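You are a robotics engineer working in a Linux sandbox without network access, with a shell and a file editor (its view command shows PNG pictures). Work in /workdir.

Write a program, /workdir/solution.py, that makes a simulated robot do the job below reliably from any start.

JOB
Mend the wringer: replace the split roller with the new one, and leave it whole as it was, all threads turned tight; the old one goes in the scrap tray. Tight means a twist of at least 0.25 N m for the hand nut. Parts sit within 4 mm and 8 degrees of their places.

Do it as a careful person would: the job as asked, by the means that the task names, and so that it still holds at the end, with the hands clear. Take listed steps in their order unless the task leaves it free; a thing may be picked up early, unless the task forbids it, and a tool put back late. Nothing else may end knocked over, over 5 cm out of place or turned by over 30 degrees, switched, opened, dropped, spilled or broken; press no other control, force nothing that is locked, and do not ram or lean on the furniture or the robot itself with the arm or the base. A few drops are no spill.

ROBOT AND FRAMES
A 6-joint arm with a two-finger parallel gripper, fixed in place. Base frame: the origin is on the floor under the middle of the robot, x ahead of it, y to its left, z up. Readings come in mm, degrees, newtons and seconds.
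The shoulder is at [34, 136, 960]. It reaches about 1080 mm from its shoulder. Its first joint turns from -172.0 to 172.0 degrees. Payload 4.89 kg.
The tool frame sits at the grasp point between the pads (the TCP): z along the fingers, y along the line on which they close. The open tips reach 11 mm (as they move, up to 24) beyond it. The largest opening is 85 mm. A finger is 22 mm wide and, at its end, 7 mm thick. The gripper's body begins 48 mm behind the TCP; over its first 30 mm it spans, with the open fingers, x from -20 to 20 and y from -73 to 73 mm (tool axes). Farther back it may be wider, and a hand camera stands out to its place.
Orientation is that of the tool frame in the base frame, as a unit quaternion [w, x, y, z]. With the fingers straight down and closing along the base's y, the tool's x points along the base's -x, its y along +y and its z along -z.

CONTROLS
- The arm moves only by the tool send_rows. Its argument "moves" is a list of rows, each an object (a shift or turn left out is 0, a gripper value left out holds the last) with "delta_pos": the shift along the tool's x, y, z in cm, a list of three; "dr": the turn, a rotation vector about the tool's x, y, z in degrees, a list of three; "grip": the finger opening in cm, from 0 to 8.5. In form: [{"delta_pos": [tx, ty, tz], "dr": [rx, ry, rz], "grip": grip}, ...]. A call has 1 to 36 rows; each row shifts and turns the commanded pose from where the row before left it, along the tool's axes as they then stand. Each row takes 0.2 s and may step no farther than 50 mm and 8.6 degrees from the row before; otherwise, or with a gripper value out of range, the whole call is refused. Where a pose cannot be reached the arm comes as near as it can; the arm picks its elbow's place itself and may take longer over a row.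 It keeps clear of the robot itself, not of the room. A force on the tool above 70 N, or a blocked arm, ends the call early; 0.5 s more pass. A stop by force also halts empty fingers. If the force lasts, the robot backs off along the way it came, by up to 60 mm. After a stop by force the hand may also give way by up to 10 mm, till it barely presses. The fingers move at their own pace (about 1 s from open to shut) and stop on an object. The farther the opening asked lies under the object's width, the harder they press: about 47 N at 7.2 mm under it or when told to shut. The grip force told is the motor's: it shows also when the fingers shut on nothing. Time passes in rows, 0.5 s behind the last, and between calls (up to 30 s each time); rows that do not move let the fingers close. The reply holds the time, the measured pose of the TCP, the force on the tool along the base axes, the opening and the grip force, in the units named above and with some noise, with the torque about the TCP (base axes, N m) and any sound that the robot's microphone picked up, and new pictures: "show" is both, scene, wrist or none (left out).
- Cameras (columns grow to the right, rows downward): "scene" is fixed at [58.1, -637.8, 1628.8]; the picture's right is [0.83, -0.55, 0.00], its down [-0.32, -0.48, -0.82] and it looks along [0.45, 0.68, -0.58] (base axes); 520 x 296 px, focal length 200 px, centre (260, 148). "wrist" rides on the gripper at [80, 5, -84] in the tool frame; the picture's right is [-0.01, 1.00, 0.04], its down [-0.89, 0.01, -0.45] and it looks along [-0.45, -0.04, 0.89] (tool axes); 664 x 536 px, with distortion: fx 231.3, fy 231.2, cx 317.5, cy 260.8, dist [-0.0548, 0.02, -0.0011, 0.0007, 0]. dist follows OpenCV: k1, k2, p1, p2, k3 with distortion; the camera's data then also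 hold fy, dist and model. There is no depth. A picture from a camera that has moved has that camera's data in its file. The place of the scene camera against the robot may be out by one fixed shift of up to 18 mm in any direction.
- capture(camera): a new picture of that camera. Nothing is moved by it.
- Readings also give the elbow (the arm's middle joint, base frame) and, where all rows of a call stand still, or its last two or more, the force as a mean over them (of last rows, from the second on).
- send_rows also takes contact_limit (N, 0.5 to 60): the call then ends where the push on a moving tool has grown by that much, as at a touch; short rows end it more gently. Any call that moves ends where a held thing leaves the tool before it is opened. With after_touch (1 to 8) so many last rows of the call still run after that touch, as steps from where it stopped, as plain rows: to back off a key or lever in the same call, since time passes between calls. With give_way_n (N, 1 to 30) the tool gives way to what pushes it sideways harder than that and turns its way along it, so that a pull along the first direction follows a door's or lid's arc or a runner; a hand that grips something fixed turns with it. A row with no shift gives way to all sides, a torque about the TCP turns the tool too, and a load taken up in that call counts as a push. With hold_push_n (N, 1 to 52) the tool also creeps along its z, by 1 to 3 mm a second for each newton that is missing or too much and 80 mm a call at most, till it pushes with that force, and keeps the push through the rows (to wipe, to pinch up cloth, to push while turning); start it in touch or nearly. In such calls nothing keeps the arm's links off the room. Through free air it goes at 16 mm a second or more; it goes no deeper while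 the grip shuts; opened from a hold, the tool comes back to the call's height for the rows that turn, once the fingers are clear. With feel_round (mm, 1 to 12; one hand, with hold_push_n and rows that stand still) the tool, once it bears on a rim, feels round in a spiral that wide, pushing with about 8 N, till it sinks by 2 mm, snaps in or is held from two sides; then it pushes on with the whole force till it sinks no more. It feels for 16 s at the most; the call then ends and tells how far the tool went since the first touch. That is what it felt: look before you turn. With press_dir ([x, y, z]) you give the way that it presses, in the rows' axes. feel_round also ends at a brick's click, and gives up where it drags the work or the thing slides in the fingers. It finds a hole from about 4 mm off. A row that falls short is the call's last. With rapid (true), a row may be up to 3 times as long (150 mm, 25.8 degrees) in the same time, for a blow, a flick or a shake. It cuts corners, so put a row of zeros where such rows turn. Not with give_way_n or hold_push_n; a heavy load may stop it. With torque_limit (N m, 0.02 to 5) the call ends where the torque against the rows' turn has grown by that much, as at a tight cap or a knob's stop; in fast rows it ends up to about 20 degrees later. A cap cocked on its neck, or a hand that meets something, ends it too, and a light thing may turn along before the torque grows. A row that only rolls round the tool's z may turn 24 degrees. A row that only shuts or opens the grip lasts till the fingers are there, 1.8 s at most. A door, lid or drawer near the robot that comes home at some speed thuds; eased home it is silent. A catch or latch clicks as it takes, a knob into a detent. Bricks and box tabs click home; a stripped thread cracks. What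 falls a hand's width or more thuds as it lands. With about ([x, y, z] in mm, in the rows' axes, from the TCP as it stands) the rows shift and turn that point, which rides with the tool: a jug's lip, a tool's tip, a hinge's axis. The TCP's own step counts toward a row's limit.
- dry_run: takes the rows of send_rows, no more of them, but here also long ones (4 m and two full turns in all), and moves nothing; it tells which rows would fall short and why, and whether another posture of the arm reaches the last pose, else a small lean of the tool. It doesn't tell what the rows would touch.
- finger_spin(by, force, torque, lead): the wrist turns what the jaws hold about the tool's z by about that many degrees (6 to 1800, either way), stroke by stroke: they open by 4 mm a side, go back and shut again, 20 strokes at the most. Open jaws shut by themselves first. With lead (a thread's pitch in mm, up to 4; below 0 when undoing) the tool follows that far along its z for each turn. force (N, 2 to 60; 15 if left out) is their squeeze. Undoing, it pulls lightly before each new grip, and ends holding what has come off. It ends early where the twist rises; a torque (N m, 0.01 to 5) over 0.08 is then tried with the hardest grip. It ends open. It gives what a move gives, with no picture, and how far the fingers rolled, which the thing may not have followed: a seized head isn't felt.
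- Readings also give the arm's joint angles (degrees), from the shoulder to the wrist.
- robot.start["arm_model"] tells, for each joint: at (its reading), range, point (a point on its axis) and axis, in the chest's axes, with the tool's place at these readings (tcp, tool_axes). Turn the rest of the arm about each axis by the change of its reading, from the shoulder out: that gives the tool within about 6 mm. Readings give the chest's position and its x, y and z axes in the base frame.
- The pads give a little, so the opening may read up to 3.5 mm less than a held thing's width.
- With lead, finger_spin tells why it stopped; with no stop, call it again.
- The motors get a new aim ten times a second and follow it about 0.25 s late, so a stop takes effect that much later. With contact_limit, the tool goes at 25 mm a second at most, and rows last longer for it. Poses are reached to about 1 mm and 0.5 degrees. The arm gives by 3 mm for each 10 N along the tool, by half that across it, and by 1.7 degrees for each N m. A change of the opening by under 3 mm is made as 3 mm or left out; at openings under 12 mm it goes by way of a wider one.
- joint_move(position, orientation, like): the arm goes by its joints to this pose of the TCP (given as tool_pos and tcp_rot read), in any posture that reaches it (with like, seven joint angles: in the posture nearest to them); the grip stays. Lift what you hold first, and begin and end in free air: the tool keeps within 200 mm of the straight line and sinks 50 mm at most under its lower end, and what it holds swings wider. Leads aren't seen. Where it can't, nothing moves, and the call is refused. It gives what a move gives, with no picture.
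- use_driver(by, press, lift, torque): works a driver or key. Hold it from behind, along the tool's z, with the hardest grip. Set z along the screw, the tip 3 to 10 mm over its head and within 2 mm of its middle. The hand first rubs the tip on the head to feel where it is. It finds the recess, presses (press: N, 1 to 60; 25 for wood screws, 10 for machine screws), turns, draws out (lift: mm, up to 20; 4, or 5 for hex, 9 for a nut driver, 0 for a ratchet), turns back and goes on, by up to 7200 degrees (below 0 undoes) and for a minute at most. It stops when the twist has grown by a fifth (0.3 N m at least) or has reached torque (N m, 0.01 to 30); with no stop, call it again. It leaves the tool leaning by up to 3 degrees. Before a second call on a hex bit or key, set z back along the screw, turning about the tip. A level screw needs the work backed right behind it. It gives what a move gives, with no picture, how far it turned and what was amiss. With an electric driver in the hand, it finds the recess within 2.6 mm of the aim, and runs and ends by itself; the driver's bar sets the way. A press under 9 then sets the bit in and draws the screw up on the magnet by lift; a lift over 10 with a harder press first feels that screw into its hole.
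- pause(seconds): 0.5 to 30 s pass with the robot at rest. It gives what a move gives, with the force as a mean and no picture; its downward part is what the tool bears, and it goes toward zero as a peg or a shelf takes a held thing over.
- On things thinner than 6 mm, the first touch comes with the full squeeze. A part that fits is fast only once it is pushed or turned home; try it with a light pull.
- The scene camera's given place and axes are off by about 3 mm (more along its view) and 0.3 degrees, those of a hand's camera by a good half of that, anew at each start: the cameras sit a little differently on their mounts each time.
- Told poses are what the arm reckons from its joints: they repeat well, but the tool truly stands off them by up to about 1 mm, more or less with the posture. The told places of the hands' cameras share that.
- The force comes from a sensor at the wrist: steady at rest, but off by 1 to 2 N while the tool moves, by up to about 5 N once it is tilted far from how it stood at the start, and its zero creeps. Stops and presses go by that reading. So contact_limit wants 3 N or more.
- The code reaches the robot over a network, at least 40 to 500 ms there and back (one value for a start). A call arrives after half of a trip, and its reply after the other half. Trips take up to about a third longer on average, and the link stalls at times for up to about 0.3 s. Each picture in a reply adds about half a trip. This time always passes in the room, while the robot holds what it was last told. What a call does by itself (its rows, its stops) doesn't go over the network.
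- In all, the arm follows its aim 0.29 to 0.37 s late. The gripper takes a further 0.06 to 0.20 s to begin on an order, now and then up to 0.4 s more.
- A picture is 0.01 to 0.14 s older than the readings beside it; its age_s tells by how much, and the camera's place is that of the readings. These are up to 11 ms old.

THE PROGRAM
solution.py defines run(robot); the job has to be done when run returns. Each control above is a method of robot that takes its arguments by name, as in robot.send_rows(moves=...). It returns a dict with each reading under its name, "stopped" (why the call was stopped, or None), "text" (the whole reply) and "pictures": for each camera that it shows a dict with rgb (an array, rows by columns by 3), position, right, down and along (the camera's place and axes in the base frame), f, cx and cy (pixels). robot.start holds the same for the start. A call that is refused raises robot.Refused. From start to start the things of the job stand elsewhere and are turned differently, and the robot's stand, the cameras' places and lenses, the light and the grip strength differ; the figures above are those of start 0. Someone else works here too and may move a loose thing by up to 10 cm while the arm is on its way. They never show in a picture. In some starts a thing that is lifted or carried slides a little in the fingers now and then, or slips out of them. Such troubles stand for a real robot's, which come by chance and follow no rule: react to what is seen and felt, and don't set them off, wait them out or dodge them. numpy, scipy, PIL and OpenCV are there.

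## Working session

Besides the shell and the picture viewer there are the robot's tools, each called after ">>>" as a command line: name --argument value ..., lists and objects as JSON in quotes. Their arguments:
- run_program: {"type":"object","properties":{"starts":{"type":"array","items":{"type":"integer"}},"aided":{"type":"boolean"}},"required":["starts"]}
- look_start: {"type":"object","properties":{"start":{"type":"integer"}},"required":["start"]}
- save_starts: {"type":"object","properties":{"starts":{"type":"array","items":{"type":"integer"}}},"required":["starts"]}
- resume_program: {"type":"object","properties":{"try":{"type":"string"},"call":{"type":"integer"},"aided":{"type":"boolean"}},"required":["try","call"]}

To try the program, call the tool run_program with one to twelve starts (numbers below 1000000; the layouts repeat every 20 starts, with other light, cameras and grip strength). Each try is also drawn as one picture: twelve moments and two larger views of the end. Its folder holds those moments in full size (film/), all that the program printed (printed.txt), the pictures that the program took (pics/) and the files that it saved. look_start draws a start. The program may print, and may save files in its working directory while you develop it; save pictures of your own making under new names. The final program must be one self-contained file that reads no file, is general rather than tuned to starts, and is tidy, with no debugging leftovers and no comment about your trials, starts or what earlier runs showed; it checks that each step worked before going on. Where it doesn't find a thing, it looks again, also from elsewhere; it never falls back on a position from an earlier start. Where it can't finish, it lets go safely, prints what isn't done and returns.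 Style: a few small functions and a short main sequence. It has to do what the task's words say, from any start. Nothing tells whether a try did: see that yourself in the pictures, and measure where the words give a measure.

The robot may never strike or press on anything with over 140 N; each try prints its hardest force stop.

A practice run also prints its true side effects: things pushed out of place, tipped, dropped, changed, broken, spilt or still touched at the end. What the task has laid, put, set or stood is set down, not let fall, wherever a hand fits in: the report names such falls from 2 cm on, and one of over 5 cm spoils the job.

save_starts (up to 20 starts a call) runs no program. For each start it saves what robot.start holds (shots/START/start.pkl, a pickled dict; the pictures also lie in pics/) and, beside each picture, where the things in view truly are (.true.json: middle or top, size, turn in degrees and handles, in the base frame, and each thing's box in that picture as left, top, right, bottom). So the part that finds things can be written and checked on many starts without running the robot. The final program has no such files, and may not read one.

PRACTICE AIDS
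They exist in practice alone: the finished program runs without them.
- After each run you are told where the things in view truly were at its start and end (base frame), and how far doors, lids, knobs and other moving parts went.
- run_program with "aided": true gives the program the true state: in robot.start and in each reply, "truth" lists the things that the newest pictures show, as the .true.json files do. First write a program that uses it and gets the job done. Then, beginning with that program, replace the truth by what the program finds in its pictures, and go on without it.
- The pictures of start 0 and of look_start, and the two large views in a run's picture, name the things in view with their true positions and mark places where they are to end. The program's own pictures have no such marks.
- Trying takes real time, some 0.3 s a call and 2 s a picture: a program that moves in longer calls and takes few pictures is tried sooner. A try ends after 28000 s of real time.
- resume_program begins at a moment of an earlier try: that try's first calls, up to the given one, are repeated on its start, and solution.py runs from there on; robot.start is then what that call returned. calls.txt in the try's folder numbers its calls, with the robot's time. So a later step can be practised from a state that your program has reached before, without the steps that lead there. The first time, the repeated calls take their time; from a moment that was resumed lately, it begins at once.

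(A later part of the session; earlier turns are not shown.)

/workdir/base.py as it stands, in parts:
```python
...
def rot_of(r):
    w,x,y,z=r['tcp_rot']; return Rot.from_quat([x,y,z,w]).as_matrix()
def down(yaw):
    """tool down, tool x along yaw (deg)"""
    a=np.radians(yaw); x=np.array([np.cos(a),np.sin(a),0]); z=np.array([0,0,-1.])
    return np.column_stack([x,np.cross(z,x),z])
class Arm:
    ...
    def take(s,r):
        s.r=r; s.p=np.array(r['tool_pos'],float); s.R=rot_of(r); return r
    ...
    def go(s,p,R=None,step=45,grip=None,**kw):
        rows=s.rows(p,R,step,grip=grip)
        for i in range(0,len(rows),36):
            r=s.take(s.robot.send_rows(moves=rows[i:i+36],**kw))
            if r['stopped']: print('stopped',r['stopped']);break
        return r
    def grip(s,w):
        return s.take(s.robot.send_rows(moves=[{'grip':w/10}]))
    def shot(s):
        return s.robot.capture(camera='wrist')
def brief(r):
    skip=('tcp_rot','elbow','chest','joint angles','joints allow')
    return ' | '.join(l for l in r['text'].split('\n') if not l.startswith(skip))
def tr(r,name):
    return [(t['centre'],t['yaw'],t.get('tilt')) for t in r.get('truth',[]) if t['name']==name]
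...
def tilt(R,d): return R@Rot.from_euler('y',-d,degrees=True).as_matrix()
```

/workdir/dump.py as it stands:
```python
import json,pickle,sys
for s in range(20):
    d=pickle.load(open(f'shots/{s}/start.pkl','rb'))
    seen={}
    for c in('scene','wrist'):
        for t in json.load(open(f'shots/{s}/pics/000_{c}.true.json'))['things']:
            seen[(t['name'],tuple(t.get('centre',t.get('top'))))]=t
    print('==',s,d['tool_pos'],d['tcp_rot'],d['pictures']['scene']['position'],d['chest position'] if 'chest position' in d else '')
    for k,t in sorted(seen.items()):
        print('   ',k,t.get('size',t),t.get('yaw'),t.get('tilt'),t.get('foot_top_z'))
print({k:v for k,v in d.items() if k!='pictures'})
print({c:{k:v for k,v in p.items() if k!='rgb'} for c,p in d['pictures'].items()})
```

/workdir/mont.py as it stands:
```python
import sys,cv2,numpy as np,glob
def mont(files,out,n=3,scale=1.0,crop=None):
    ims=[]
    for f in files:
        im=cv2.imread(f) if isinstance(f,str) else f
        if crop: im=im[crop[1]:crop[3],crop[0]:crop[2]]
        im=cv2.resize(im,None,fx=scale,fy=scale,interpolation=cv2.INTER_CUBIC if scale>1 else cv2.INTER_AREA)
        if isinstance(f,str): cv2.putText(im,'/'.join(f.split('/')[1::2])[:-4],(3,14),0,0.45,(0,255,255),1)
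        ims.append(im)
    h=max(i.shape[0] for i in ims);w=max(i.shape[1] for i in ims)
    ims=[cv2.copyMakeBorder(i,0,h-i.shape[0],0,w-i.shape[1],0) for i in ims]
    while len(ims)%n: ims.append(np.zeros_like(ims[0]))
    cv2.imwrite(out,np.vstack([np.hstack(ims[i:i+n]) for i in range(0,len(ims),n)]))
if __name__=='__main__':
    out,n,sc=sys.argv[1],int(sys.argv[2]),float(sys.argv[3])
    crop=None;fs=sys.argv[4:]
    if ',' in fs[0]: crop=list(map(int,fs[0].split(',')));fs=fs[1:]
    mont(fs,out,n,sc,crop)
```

```bash
cd /workdir; head -9 runs/003_start0/printed.txt; ls runs/003_start0/pics/*wrist.png | tr '\n' ' '; python3 -c "
import cv2,glob
f=sorted(glob.glob('runs/003_start0/pics/*wrist.png'))
im=cv2.imread(f[1])[::-1,::-1]
cv2.imwrite('v/a.png',cv2.resize(im[60:480,60:620],None,fx=2.5,fy=2.5,interpolation=cv2.INTER_CUBIC))
im=cv2.imread(f[-1])
cv2.imwrite('v/b.png',cv2.resize(im[30:350,100:540],None,fx=2.5,fy=2.5,interpolation=cv2.INTER_CUBIC))
"
```

```text
time_s: 10.6 | tool_pos: [722.9, 343.4, 1010.6] | wrist_force: [0.3, -0.1, 0.1] | ft_torque: [0.01, 0.04, 0.01] | width: 55.1 | grasp_force: 0.1
time_s: 85.8 | tool_pos: [723.3, 342.0, 1015.8] | wrist_force: [0.0, 0.0, 0.1] | mean force: [-0.01, 0.28, 0.05] | ft_torque: [0.0, -0.01, -0.01] | width: 47.6 | grasp_force: 0.0 | fingers rolled: -880.0 | strokes: 6 None
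[([723.0, 342.0, 998.0], -84.0, 0)]
time_s: 135.9 | tool_pos: [723.0, 342.2, 1023.8] | wrist_force: [-0.4, 0.6, -0.4] | ft_torque: [-0.07, -0.05, -0.01] | width: 31.9 | grasp_force: 47.2 | fingers rolled: -540.0 | strokes: 4 | stopped: it has come off its thread and is still held it has come off its thread and is still held
[([723.0, 343.0, 1005.0], 96.0, 1)]
time_s: 138.6 | tool_pos: [722.7, 342.4, 1064.1] | wrist_force: [0.1, 0.3, -0.2] | ft_torque: [-0.03, 0.0, -0.01] | width: 31.9 | grasp_force: 46.8
[([723.0, 343.0, 1046.0], 96.0, 1)]
stopped stopped in row 2: the force on the tool changed by as much as was asked; the commanded pose now lies on the row's line, as far along as the tool got
time_s: 147.8 | tool_pos: [612.3, 247.9, 804.7] | wrist_force: [1.0, 0.2, 1.4] | ft_torque: [0.0, 0.09, -0.01] | width: 31.9 | grasp_force: 46.9 | stopped in row 2: the force on the tool changed by as much as was asked; the commanded pose now lies on the row's line, as far along as the tool got
runs/003_start0/pics/000_wrist.png runs/003_start0/pics/003_wrist.png runs/003_start0/pics/011_wrist.png runs/003_start0/pics/014_wrist.png runs/003_start0/pics/016_wrist.png runs/003_start0/pics/023_wrist.png runs/003_start0/pics/031_wrist.png runs/003_start0/pics/034_wrist.png runs/003_start0/pics/037_wrist.png runs/003_start0/pics/039_wrist.png runs/003_start0/pics/045_wrist.png runs/003_start0/pics/048_wrist.png 
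```

View /workdir/v/a.png

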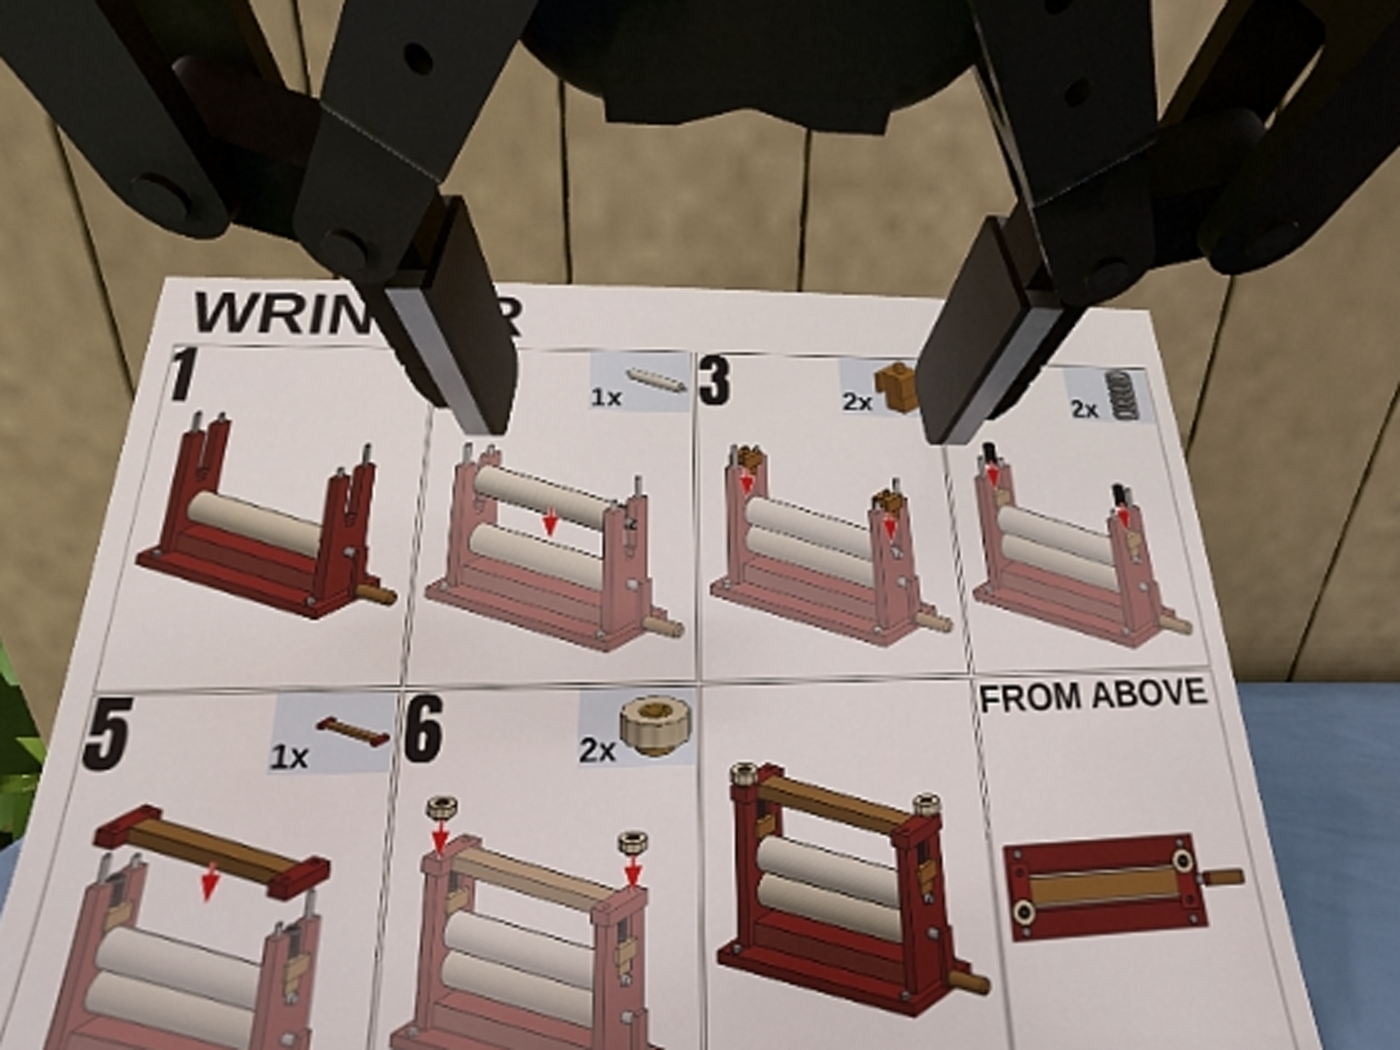

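View /workdir/v/b.png

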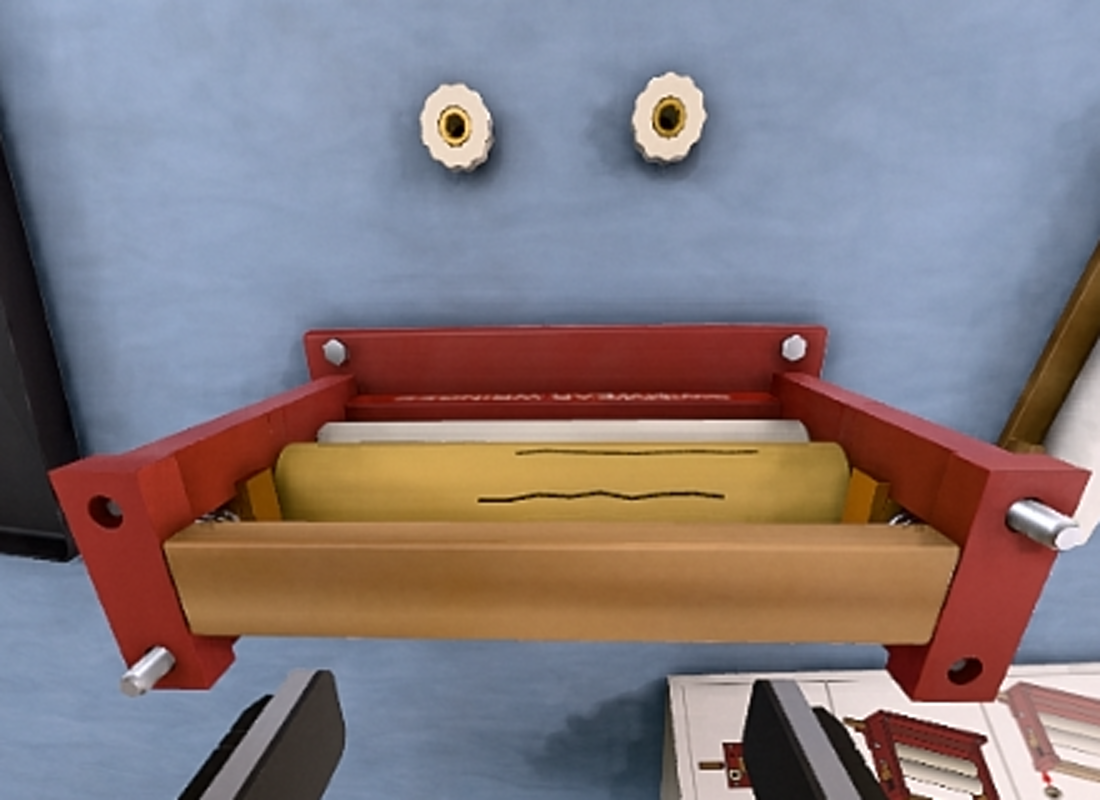

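```bash
cd /workdir && tail -3 runs/003_start0/calls.txt && cat > e1.py <<'E'
def run(robot):
    a=Arm(robot)
    c=np.array([768.4,223.4,975]); yaw=-80.4
    u=np.array([np.cos(np.radians(yaw)),np.sin(np.radians(yaw)),0]); v=np.array([-u[1],u[0],0])
    R0=down(yaw-90); R1=down(yaw)
    a.go(c+Z*70,R1,grip=60); a.go(c+Z*10); a.go(c+Z*10); print(brief(a.grip(0)))
    r=a.go(a.p+Z*35,contact_limit=15);print(brief(r)); print(tr(a.shot(),'top bar'))
    q=c-v*220
    a.go([q[0],q[1],a.p[2]],R1); a.go([q[0],q[1],830]); r=a.go([q[0],q[1],780],contact_limit=4);print(brief(r));print(tr(a.shot(),'top bar'))
    a.grip(55); a.go(a.p+Z*40); print(tr(a.shot(),'top bar')); a.go([q[0],q[1],1060],R0,grip=85)
    e=c+u*124
    a.go(e+Z*70,R0)
    a.go(e+Z*35+v*80,R0); a.shot()
    a.go(e+Z*35,R0); a.shot()
    a.go(e+Z*35,R1); a.shot()
    a.go(e+Z*35-u*60,R1); a.go(e-Z*25-u*60,R1); a.shot(); a.go(e+Z*35-u*60,R1)
    a.go(e+Z*35+u*40,tilt(R1,45));a.go(e-Z*0+u*35,tilt(R1,45)); a.shot()
    a.go(e+Z*35+u*40,tilt(R1,45)); a.go(c+Z*70,R0); a.shot()
E
cat base.py e1.py > solution.py
```

```text
38 348.8 s send_rows
39 350.4 s send_rows
40 350.6 s capture
```

>>> resume_program --try "003_start0" --call 40 --aided true

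```text
start 0: the program ran to its end; ended at 392 s after 31 calls; force stops 0; side effects: none; picture: runs/004_start0/film.png
truly, at the start (base frame, mm): new roller middle [656.0, 513.0, 806.0], turned 0.0 degrees; bearing block middle [748.0, 346.0, 920.0], turned -80.0 degrees; bearing block middle [789.0, 101.0, 920.0], turned -80.0 degrees; pressure spring middle [789.0, 101.0, 949.0], turned -80.0 degrees; top bar middle [768.0, 223.0, 975.0], turned -80.0 degrees; hand nut middle [723.0, 342.0, 995.0], turned 120.0 degrees; hand nut middle [814.0, 105.0, 993.0], turned -80.0 degrees; split roller middle [768.0, 223.0, 891.0], turned -80.0 degrees; wring scrap top [740.0, -140.0, 781.0], turned -88.0 degrees
truly, at the end (base frame, mm): new roller middle [656.0, 513.0, 806.0], turned 0.0 degrees; bearing block middle [748.0, 346.0, 920.0], turned -80.0 degrees; pressure spring middle [748.0, 346.0, 949.0], turned -80.0 degrees; bearing block middle [789.0, 101.0, 920.0], turned -80.0 degrees; pressure spring middle [789.0, 101.0, 949.0], turned -80.0 degrees; top bar middle [551.0, 187.0, 786.0], turned -80.0 degrees; hand nut middle [612.0, 248.0, 786.0], turned -64.0 degrees; hand nut middle [629.0, 149.0, 786.0], turned -79.0 degrees; split roller middle [768.0, 223.0, 891.0], turned -80.0 degrees; wring scrap top [740.0, -140.0, 781.0], turned -88.0 degrees; wringer crank middle [770.0, 211.0, 846.0], turned to 0.0 degrees (shut 0.0, open 360.0); roller cradle middle [656.0, 513.0, 791.0], turned -90.0 degrees; leaflet middle [983.0, 561.0, 909.0], turned -78.0 degrees; scrap tray middle [740.0, -140.0, 792.0], turned -88.0 degrees
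truly, parts that move: wringer crank turns from 0 (shut) to 360 (open) degrees: 0 at the start, 0 to 0 on the way, 0 at the end
time_s: 357.9 | tool_pos: [768.5, 223.6, 985.6] | wrist_force: [0.6, 0.8, 0.2] | mean force: [-0.13, 0.18, 0.34] | ft_torque: [-0.25, 0.05, 0.01] | width: 31.6 | grasp_force: 47.0
time_s: 360.1 | tool_pos: [768.6, 223.6, 1020.0] | wrist_force: [0.3, 0.0, -2.9] | ft_torque: [0.02, 0.05, -0.02] | width: 31.6 | grasp_force: 46.9
[([769.0, 224.0, 1009.0], -80.0, 0)]
stopped stopped in row 2: the force on the tool changed by as much as was asked; the commanded pose now lies on the row's line, as far along as the tool got
time_s: 366.3 | tool_pos: [551.0, 186.9, 800.2] | wrist_force: [-0.4, 0.4, -1.4] | ft_torque: [-0.03, 0.0, 0.0] | width: 31.6 | grasp_force: 46.4 | stopped in row 2: the force on the tool changed by as much as was asked; the commanded pose now lies on the row's line, as far along as the tool got
[([551.0, 187.0, 790.0], -80.0, 0)]
[([551.0, 187.0, 786.0], -80.0, 0)]
```

```bash
cd /workdir && python3 mont.py v/a.png 3 1.6 120,60,520,400 $(ls runs/004_start0/pics/*wrist.png | tail -6); cat runs/004_start0/calls.txt | tail -32 | tr '\n' ';'
```

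```text
40 350.6 s capture;41 353.9 s send_rows;42 355.1 s send_rows;43 356.1 s send_rows;44 357.9 s send_rows;45 360.1 s send_rows;46 360.3 s capture;47 362.2 s send_rows;48 364.0 s send_rows;49 366.3 s send_rows;50 366.4 s capture;51 367.9 s send_rows;52 368.9 s send_rows;53 369.1 s capture;54 372.3 s send_rows;55 374.3 s send_rows;56 375.6 s send_rows;57 375.7 s capture;58 377.0 s send_rows;59 377.1 s capture;60 380.4 s send_rows;61 380.6 s capture;62 381.8 s send_rows;63 383.1 s send_rows;64 383.2 s capture;65 384.6 s send_rows;66 386.6 s send_rows;67 387.6 s send_rows;68 387.7 s capture;69 388.8 s send_rows;70 392.2 s send_rows;71 392.3 s capture;
```

View /workdir/v/a.png

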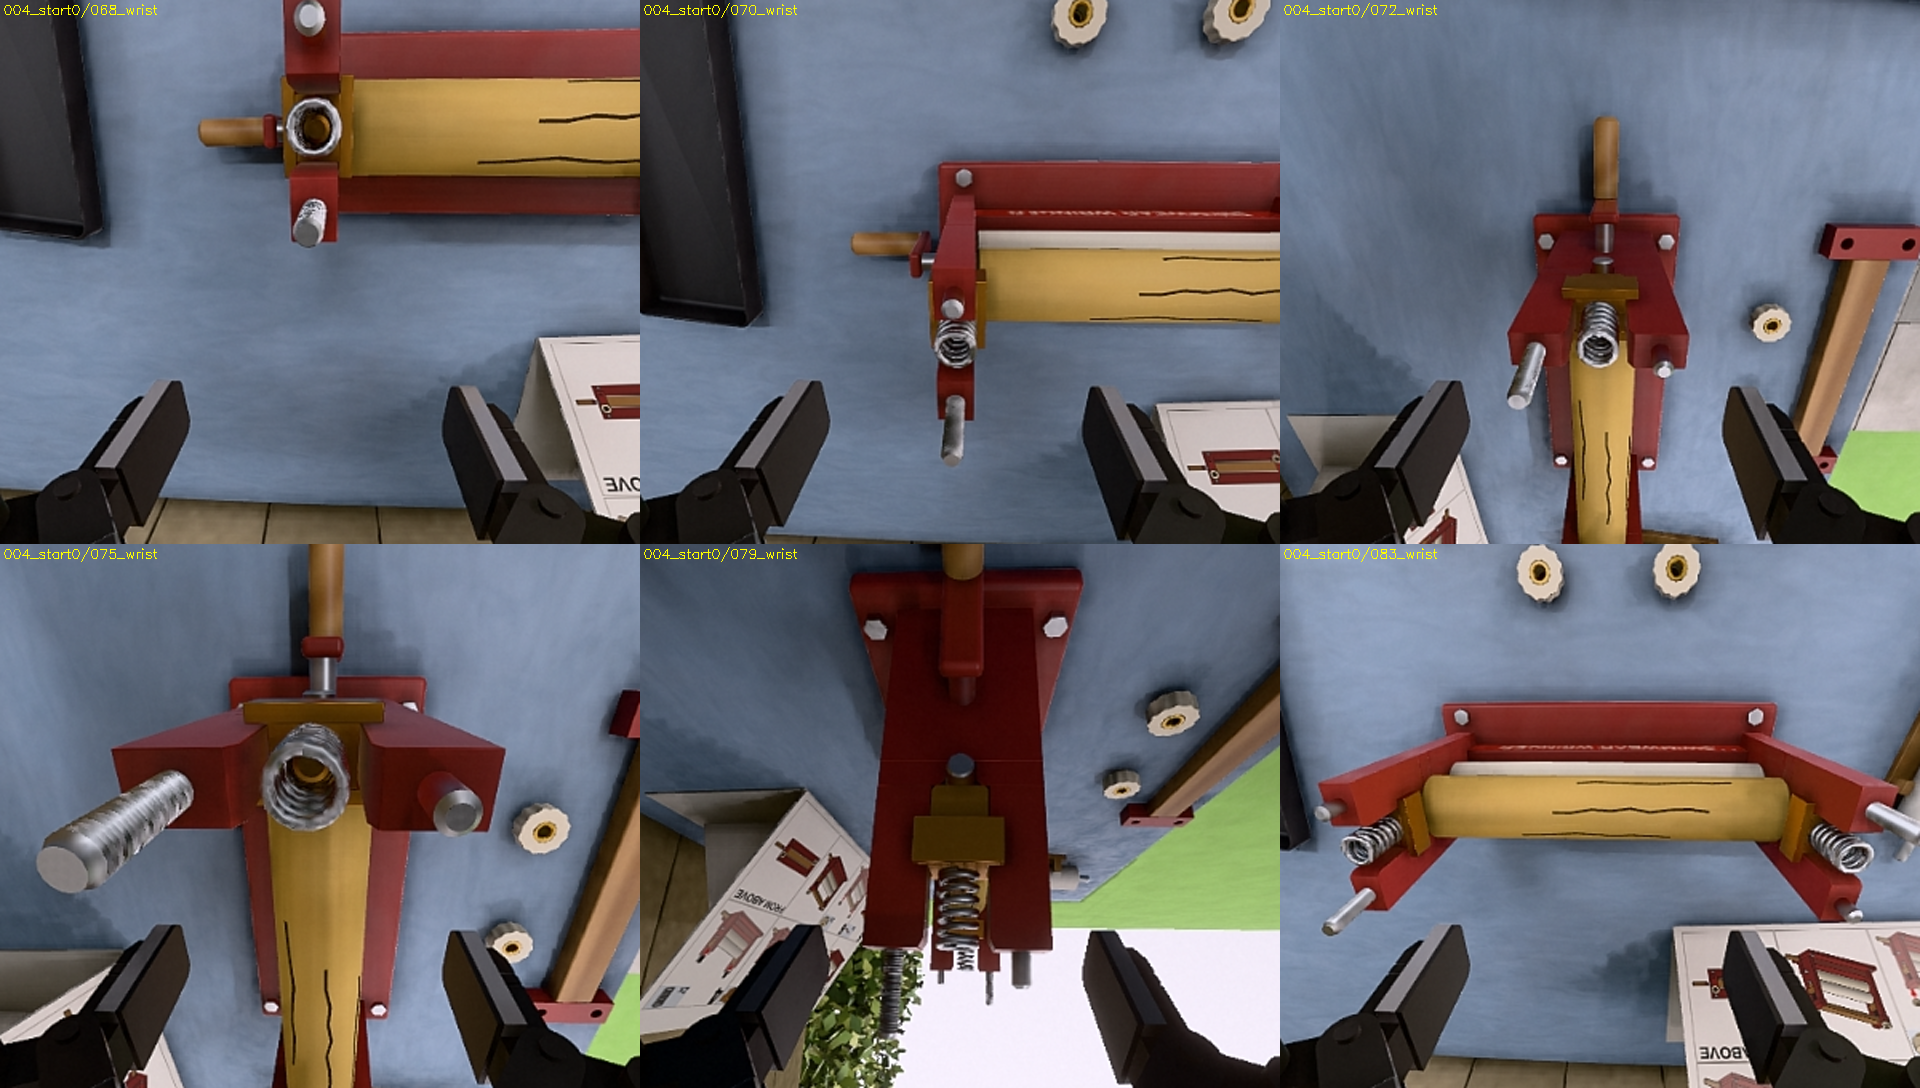

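>>> save_starts --starts '[20,21,28,40,48,1008]'

```text
shots/20: start.pkl, pics/000_scene.true.json, pics/000_wrist.true.json
shots/21: start.pkl, pics/000_scene.true.json, pics/000_wrist.true.json
shots/28: start.pkl, pics/000_scene.true.json, pics/000_wrist.true.json
shots/40: start.pkl, pics/000_scene.true.json, pics/000_wrist.true.json
shots/48: start.pkl, pics/000_scene.true.json, pics/000_wrist.true.json
shots/1008: start.pkl, pics/000_scene.true.json, pics/000_wrist.true.json
```

```bash
cd /workdir && cat > d2.py <<'E'
import json,pickle,numpy as np
from base import rot_of
np.set_printoptions(precision=2,suppress=True,linewidth=200)
for s in list(range(20))+[20,21,28,40,48,1008]:
    d=pickle.load(open(f'shots/{s}/start.pkl','rb'))
    T={}
    for c in('scene','wrist'):
        for t in json.load(open(f'shots/{s}/pics/000_{c}.true.json'))['things']: T[t['name']]=t
    w=d['pictures']['wrist'];R=rot_of(d)
    b=T['top bar'];c=np.array(b['centre']);y=np.radians(b['yaw']);u=np.array([np.cos(y),np.sin(y),0]);v=np.array([-u[1],u[0],0]);k=b['size'][0]/275
    rr=[]
    for sg in(1,-1):
        n=c+sg*k*(124.3*u+25*v); dz=c[2]+k*19+16+25+242-960
        rr.append(np.hypot(np.sqrt(817**2-dz**2)+100,134)-np.hypot(n[0]-60,n[1]))
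    nr=np.array(T['new roller']['centre'])-c; t=np.array(T['wring scrap']['top'])-c
    print(s,d['arm_model']['point'][0][:2],R.T@(w['position']-d['tool_pos']),R.T@w['along'],w['f'],'k%.2f'%k,c,b['yaw'],'spare',np.round(rr),'new',np.round([nr@u,nr@v]),(T['new roller']['yaw']-b['yaw'])%180,'tray',np.round([t@u,t@v]),T['wring scrap']['yaw']-b['yaw'])
print(d['arm_model']['range'])
E
python3 d2.py
```

```text
0 [60.0, 0.0] [ 80.73   3.2  -84.26] [-0.45 -0.04  0.89] 231.3 k1.00 [768. 223. 975.] -80.0 spare [102. 119.] new [-305.  -60.] 80.0 tray [353. -91.] -8.0
1 [60.0, 0.0] [ 78.51  -3.64 -83.9 ] [-0.48  0.04  0.88] 279.1 k0.87 [ 700. -556.  869.] -126.0 spare [15. 76.] new [-172.  -16.] 70.0 tray [362.  68.] -14.0
2 [60.0, 0.0] [ 83.03   0.06 -85.77] [-0.4  -0.    0.92] 231.7 k1.04 [ 594. -512.  995.] -139.0 spare [ 89. 117.] new [-260.  -47.] 85.0 tray [460.  67.] 28.0
3 [60.0, 0.0] [ 74.8  -5.5 -83. ] [-0.43  0.01  0.9 ] 259.5 k0.93 [ 428. -753.  900.] -148.0 spare [10. 80.] new [-121. -108.] 127.0 tray [305.  73.] 0.0
4 [60.0, 0.0] [ 78.6   -6.97 -86.79] [-0.45 -0.06  0.89] 260.9 k1.00 [ 618. -520.  967.] -134.0 spare [ 72. 116.] new [  44. -119.] 172.0 tray [382.  70.] -12.0
5 [60.0, 0.0] [ 79.8    1.31 -85.  ] [-0.48 -0.02  0.88] 209.5 k0.93 [601. -58. 888.] -97.0 spare [317. 359.] new [ 17. 198.] 153.0 tray [307. -42.] 30.0
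6 [60.0, 0.0] [ 80.59  -4.26 -80.7 ] [-0.42  0.06  0.91] 290.6 k0.95 [ 493. -651.  912.] -149.0 spare [ 78. 114.] new [-198. -100.] 91.0 tray [409. -65.] 1.0
7 [60.0, 0.0] [ 83.     1.66 -86.3 ] [-0.44  0.06  0.9 ] 278.4 k1.05 [ 527. -601.  991.] -146.0 spare [ 66. 101.] new [-234.  -79.] 79.0 tray [389.  -3.] -17.0
8 [60.0, 0.0] [ 75.8  -6.6 -82.2] [-0.48  0.06  0.88] 278.8 k0.99 [ 537. -695.  964.] -141.0 spare [-18.  51.] new [-193.  -56.] 116.0 tray [355. -86.] -18.0
9 [60.0, 0.0] [ 75.2   0.9 -80.2] [-0.39 -0.03  0.92] 260.6 k1.00 [ 497. -552.  986.] -133.0 spare [102. 187.] new [-267.  -76.] 78.0 tray [368.  63.] -1.0
10 [60.0, 0.0] [ 81.4  -4.  -85.7] [-0.4  -0.02  0.92] 240.2 k1.13 [ 473. -630. 1002.] -139.0 spare [ 39. 131.] new [-506.  -44.] 85.0 tray [448. -94.] -2.0
11 [60.0, 0.0] [ 75.9  -0.8 -82.1] [-0.48  0.02  0.88] 273.1 k0.92 [ 686. -224.  897.] -103.0 spare [182. 253.] new [-180.  -27.] 109.0 tray [337. -55.] -20.0
12 [60.0, 0.0] [ 82.41  -4.8  -83.79] [-0.38 -0.03  0.92] 269.7 k0.97 [ 632. -384.  963.] -128.0 spare [154. 184.] new [-200.  -24.] 71.0 tray [343.   6.] -22.0
13 [60.0, 0.0] [ 78.2   -1.69 -83.1 ] [-0.36  0.06  0.93] 221.3 k1.08 [ 699. -424. 1004.] -128.0 spare [55. 87.] new [-326.  -31.] 102.0 tray [316.  69.] -8.0
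14 [60.0, 0.0] [ 80.1   0.6 -86.7] [-0.46  0.05  0.89] 220.2 k0.86 [ 521. -534.  851.] -139.0 spare [169. 213.] new [-215.    8.] 107.0 tray [258.  74.] 10.0
15 [60.0, 0.0] [ 75.27   1.22 -81.71] [-0.41  0.02  0.91] 230.8 k1.06 [793. -73. 971.] -87.0 spare [ 72. 163.] new [-187.  -62.] 113.0 tray [432. -74.] 22.0
16 [60.0, 0.0] [ 78.9   -1.44 -86.6 ] [-0.49  0.03  0.87] 283.5 k0.89 [ 465. -716.  877.] -149.0 spare [43. 93.] new [-459.  -14.] 107.0 tray [342.  26.] 14.0
17 [60.0, 0.0] [ 80.   -5.7 -84. ] [-0.44  0.07  0.9 ] 256.0 k0.96 [ 441. -566.  906.] -149.0 spare [179. 214.] new [  55. -107.] 4.0 tray [341. -30.] -29.0
18 [60.0, 0.0] [ 82.6   -6.46 -81.69] [-0.4   0.05  0.92] 283.6 k1.09 [ 787. -145. 1007.] -99.0 spare [ 63. 127.] new [-323.   -8.] 108.0 tray [434.  60.] -4.0
19 [60.0, 0.0] [ 80.4  -2.3 -84.3] [-0.5  -0.03  0.87] 259.6 k0.93 [ 663. -554.  870.] -134.0 spare [52. 93.] new [-441.  -88.] 80.0 tray [295. -62.] -21.0
20 [60.0, 0.0] [ 76.61  -6.05 -84.1 ] [-0.48  0.03  0.88] 222.5 k1.00 [768. 224. 975.] -80.0 spare [102. 118.] new [-304.  -60.] 80.0 tray [353. -91.] -8.0
21 [60.0, 0.0] [ 79.41  -7.04 -86.7 ] [-0.35  0.04  0.93] 251.3 k0.87 [ 700. -556.  869.] -126.0 spare [15. 76.] new [-172.  -16.] 70.0 tray [362.  68.] -14.0
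28 [60.0, 0.0] [ 78.4  -5.8 -87.3] [-0.4   0.04  0.91] 239.1 k0.99 [ 537. -695.  964.] -141.0 spare [-18.  51.] new [-193.  -56.] 116.0 tray [355. -86.] -18.0
40 [60.0, 0.0] [ 78.    1.1 -82.7] [-0.51 -0.05  0.86] 274.6 k1.00 [768. 223. 975.] -80.0 spare [102. 119.] new [-305.  -60.] 80.0 tray [353. -91.] -8.0
48 [60.0, 0.0] [ 82.64   2.14 -83.66] [-0.48 -0.07  0.88] 256.2 k0.99 [ 537. -695.  964.] -141.0 spare [-18.  51.] new [-193.  -56.] 116.0 tray [355. -86.] -18.0
1008 [60.0, 0.0] [ 77.52  -1.48 -81.  ] [-0.36  0.05  0.93] 229.3 k0.99 [ 537. -695.  964.] -141.0 spare [-18.  51.] new [-193.  -56.] 116.0 tray [355. -86.] -18.0
[[-170.0, 170.0], [-95.0, 112.0], [0.0, 0.0], [2.0, 164.0], [-66.0, 273.0], [-170.0, 170.0], [-175.0, 175.0]]
```

```bash
cd /workdir
cat > e1.py <<'E'
def run(robot):
    a=Arm(robot) if 'tool_pos' in robot.start else None
    if a is None:
        robot.start.update(robot.pause(seconds=0.5)); a=Arm(robot)
    np.set_printoptions(precision=2,suppress=True)
    c=np.array([768.4,223.4,975]); yaw=-80.4
    u=np.array([np.cos(np.radians(yaw)),np.sin(np.radians(yaw)),0]); v=np.array([-u[1],u[0],0])
    R0=down(yaw-90); R1=down(yaw)
    e=c+u*124.3
    def err(t,p): print(t,a.r['time_s'],a.p-p,Rot.from_matrix(a.R@R0.T).as_rotvec(degrees=True),a.r['wrist_force'])
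    p=e+Z*60
    a.go(p,R0,grip=42);err('go',p)
    for i in range(3): a.take(robot.pause(seconds=0.5)); err('pause',p)
    for i in range(2): a.take(robot.send_rows(moves=[{}])); err('zero',p)
    for i in range(3): a.go(p,R0); err('again',p)
    for i in range(4): a.take(robot.send_rows(moves=[{'delta_pos':[0.02,0,0]}])); err('0.2',p)
    for i in range(4): a.take(robot.send_rows(moves=[{'delta_pos':[-0.02,0,0]}])); err('-0.2',p)
    print(robot.dry_run(moves=[{'delta_pos':[-30,0,0]}]))
    for sg in (1,-1):
        e=c+sg*u*124.3
        a.go(e+Z*60,R0,grip=42)
        r=a.go(e-Z*34,R0,contact_limit=8);print(brief(r)); a.shot()
        print(brief(a.grip(0))); a.shot()
        r=a.go(a.p+Z*80,contact_limit=10);print(brief(r)); r=a.shot(); print(tr(r,'bearing block'),tr(r,'pressure spring'))
        a.go(a.p+Z*40)
        q=c-v*140+sg*u*150
        a.go([q[0],q[1],a.p[2]]); a.go([q[0],q[1],835]); r=a.go([q[0],q[1],810],step=1.5,contact_limit=4);print(brief(r));r=a.shot(); print(tr(r,'bearing block'),tr(r,'pressure spring'))
        print(brief(a.grip(42))); a.shot(); a.go(a.p+Z*60); r=a.shot(); print(tr(r,'bearing block'),tr(r,'pressure spring')); 
        if sg==1:
            a.go(q*[1,1,0]+Z*880-v*40,tilt(R0,30),grip=85);a.go(q*[1,1,0]+Z*815-v*40,tilt(R0,35));a.shot();a.go(q*[1,1,0]+Z*880-v*40,R0)
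        a.go([q[0],q[1],1060],R0)
    a.go(c+Z*70,R1,grip=70)
    a.go(c+Z*35+u*124,R1); a.shot()
    a.go(c+Z*35+u*(-70),R1); a.shot()
    a.go(c+Z*70,R1,grip=70)
E
cat base.py e1.py > solution.py
```

```text
(no output)
```

>>> resume_program --try "004_start0" --call 70 --aided true

```text
start 0: the program ran to its end; ended at 478 s after 62 calls; force stops 0; side effects: none; picture: runs/006_start0/film.png
truly, at the start (base frame, mm): new roller middle [656.0, 513.0, 806.0], turned 0.0 degrees; bearing block middle [748.0, 346.0, 920.0], turned -80.0 degrees; bearing block middle [789.0, 101.0, 920.0], turned -80.0 degrees; pressure spring middle [789.0, 101.0, 949.0], turned -80.0 degrees; top bar middle [768.0, 223.0, 975.0], turned -80.0 degrees; hand nut middle [723.0, 342.0, 995.0], turned 120.0 degrees; hand nut middle [814.0, 105.0, 993.0], turned -80.0 degrees; split roller middle [768.0, 223.0, 891.0], turned -80.0 degrees; wring scrap top [740.0, -140.0, 781.0], turned -88.0 degrees
truly, at the end (base frame, mm): new roller middle [656.0, 513.0, 806.0], turned 0.0 degrees; bearing block middle [605.0, 349.0, 799.0], turned -81.0 degrees; pressure spring middle [604.0, 348.0, 829.0], turned -81.0 degrees; bearing block middle [656.0, 53.0, 799.0], turned -80.0 degrees; pressure spring middle [655.0, 53.0, 829.0], turned -80.0 degrees; top bar middle [551.0, 187.0, 786.0], turned -80.0 degrees; hand nut middle [612.0, 248.0, 786.0], turned -64.0 degrees; hand nut middle [629.0, 149.0, 786.0], turned -79.0 degrees; split roller middle [768.0, 223.0, 891.0], turned -80.0 degrees; wring scrap top [740.0, -140.0, 781.0], turned -88.0 degrees; wringer crank middle [770.0, 211.0, 846.0], turned to 0.0 degrees (shut 0.0, open 360.0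); roller cradle middle [656.0, 513.0, 791.0], turned -90.0 degrees; leaflet middle [983.0, 561.0, 909.0], turned -78.0 degrees; scrap tray middle [740.0, -140.0, 792.0], turned -88.0 degrees
truly, parts that move: wringer crank turns from 0 (shut) to 360 (open) degrees: 0 at the start, 0 to 0 on the way, 0 at the end
 | grasp_force: 46.7
time_s: 422.9 | tool_pos: [788.7, 99.7, 1021.2] | wrist_force: [0.0, 0.2, -2.2] | ft_torque: [0.0, -0.01, -0.02] | width: 27.3 | grasp_force: 46.9
[([748.0, 346.0, 920.0], -80.0, 0), ([789.0, 100.0, 1000.0], -80.0, 0)] [([748.0, 346.0, 949.0], -80.0, 0), ([789.0, 101.0, 1029.0], -80.0, 0)]
stopped stopped in row 13: the force on the tool changed by as much as was asked; the commanded pose now lies on the row's line, as far along as the tool got
time_s: 431.1 | tool_pos: [655.9, 52.3, 820.6] | wrist_force: [0.5, 0.2, 0.5] | ft_torque: [0.01, 0.0, 0.0] | width: 27.3 | grasp_force: 46.9 | stopped in row 13: the force on the tool changed by as much as was asked; the commanded pose now lies on the row's line, as far along as the tool got
[([656.0, 53.0, 799.0], -80.0, 0)] [([655.0, 53.0, 829.0], -80.0, 0)]
time_s: 432.7 | tool_pos: [655.8, 52.3, 820.6] | wrist_force: [0.1, 0.4, 0.3] | mean force: [0.09, 0.31, 0.11] | ft_torque: [-0.04, 0.01, 0.0] | width: 42.3 | grasp_force: 0.1
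[([656.0, 53.0, 799.0], -80.0, 0)] [([655.0, 53.0, 829.0], -80.0, 0)]
time_s: 447.8 | tool_pos: [748.1, 346.4, 941.3] | wrist_force: [0.4, 0.1, 0.2] | ft_torque: [0.0, 0.06, 0.01] | width: 42.3 | grasp_force: 0.1
time_s: 449.5 | tool_pos: [748.1, 346.4, 941.5] | wrist_force: [0.7, 0.3, 0.3] | mean force: [0.47, 0.05, 0.39] | ft_torque: [0.03, 0.09, 0.0] | width: 27.3 | grasp_force: 46.8
time_s: 453.7 | tool_pos: [748.2, 346.5, 1021.4] | wrist_force: [0.4, 0.1, -2.3] | ft_torque: [-0.01, 0.07, -0.01] | width: 27.3 | grasp_force: 46.7
[([747.0, 347.0, 999.0], -81.0, 0), ([656.0, 53.0, 799.0], -80.0, 0)] [([747.0, 347.0, 1029.0], -81.0, 0), ([655.0, 53.0, 829.0], -80.0, 0)]
stopped stopped in row 13: the force on the tool changed by as much as was asked; the commanded pose now lies on the row's line, as far along as the tool got
time_s: 461.7 | tool_pos: [605.8, 348.2, 821.3] | wrist_force: [0.5, 0.4, 0.1] | ft_torque: [-0.03, 0.04, 0.0] | width: 27.3 | grasp_force: 46.8 | stopped in row 13: the force on the tool changed by as much as was asked; the commanded pose now lies on the row's line, as far along as the tool got
[([605.0, 349.0, 799.0], -81.0, 0)] [([604.0, 348.0, 829.0], -81.0, 0)]
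time_s: 463.4 | tool_pos: [605.8, 348.2, 821.3] | wrist_force: [0.2, -0.3, 0.4] | mean force: [0.28, 0.11, 0.17] | ft_torque: [0.07, 0.04, 0.0] | width: 42.3 | grasp_force: 0.0
[([605.0, 349.0, 799.0], -81.0, 0), ([656.0, 53.0, 799.0], -80.0, 0)] [([604.0, 348.0, 829.0], -81.0, 0)]
```

```bash
cd /workdir && head -20 runs/006_start0/printed.txt | cut -c1-400; ls runs/006_start0/pics/*wrist.png | tail -15 > /tmp/l; python3 mont.py v/a.png 4 1.6 170,130,470,430 $(sed -n '1,3p;5,7p;14,15p' /tmp/l); tail -1 runs/006_start0/calls.txt
```

```text
go 394.3 [-0.13 -0.34  0.1 ] [ 0.12 -0.1  -0.08] [-0.2, 0.7, -0.4]
pause 395.5 [-0.13 -0.34  0.1 ] [ 0.12 -0.1  -0.08] [0.0, 0.6, -0.5]
pause 396.6 [-0.13 -0.34  0.1 ] [ 0.12 -0.1  -0.08] [0.0, 0.6, -0.5]
pause 397.7 [-0.13 -0.34  0.1 ] [ 0.12 -0.1  -0.08] [0.0, 0.3, -0.5]
zero 398.7 [-0.13 -0.34  0.1 ] [ 0.12 -0.1  -0.08] [0.1, 0.4, -0.6]
zero 399.8 [-0.13 -0.34  0.1 ] [ 0.12 -0.1  -0.08] [-0.1, 0.4, -0.6]
again 400.8 [-0.13 -0.34  0.1 ] [ 0.12 -0.1  -0.08] [0.0, 0.5, -0.2]
again 401.8 [-0.03 -0.24  0.2 ] [-0.36  0.2  -0.08] [0.0, 0.4, -0.4]
again 402.8 [-0.03  0.46 -0.7 ] [ 0.12 -0.1  -0.08] [0.0, 0.5, -0.4]
0.2 403.8 [-0.03  0.46 -0.6 ] [ 0.12 -0.1  -0.08] [0.0, 0.6, -0.1]
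0.2 404.8 [-0.03  0.46 -0.7 ] [ 0.12 -0.1  -0.08] [0.0, 0.4, -0.2]
0.2 405.8 [-0.03  0.46 -0.6 ] [ 0.12 -0.1  -0.08] [0.1, 0.6, -0.4]
0.2 407.0 [-0.03  0.46 -0.7 ] [ 0.12 -0.1  -0.08] [0.0, 0.6, 0.0]
-0.2 408.0 [-0.03  0.46 -0.7 ] [ 0.12 -0.1  -0.08] [0.1, 0.7, -0.4]
-0.2 409.0 [-0.03  0.46 -0.7 ] [ 0.12 -0.1  -0.08] [0.1, 0.4, -0.3]
-0.2 410.0 [-0.03  0.46 -0.7 ] [ 0.12 -0.1  -0.08] [0.1, 0.3, -0.6]
-0.2 411.0 [-0.03  0.46 -0.7 ] [ 0.12 -0.1  -0.08] [0.0, 0.4, 0.0]
{'stopped': None, 'text': 'would fall short: row 1 (row 1: joint 3 at its end (1 is at the shoulder); short by 172.0 mm and 0.0 degrees; no clear posture reaches the last pose from here)', 'would fall short': 'row 1 (row 1: joint 3 at its end (1 is at the shoulder); short by 172.0 mm and 0.0 degrees; no clear posture reaches the last pose from here)', 'truth': [{'name': 'new roller', 'centre': [65
time_s: 416.9 | tool_pos: [788.7, 100.0, 940.9] | wrist_force: [0.3, 0.2, -0.4] | ft_torque: [-0.01, 0.05, 0.0] | width: 42.3 | grasp_force: 0.0
time_s: 418.7 | tool_pos: [788.7, 99.9, 941.1] | wrist_force: [-0.1, 0.0, 0.3] | mean force: [0.14, 0.08, -0.12] | ft_torque: [0.03, -0.03, -0.01] | width: 27.3 | grasp_force: 46.7
132 477.5 s send_rows
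```

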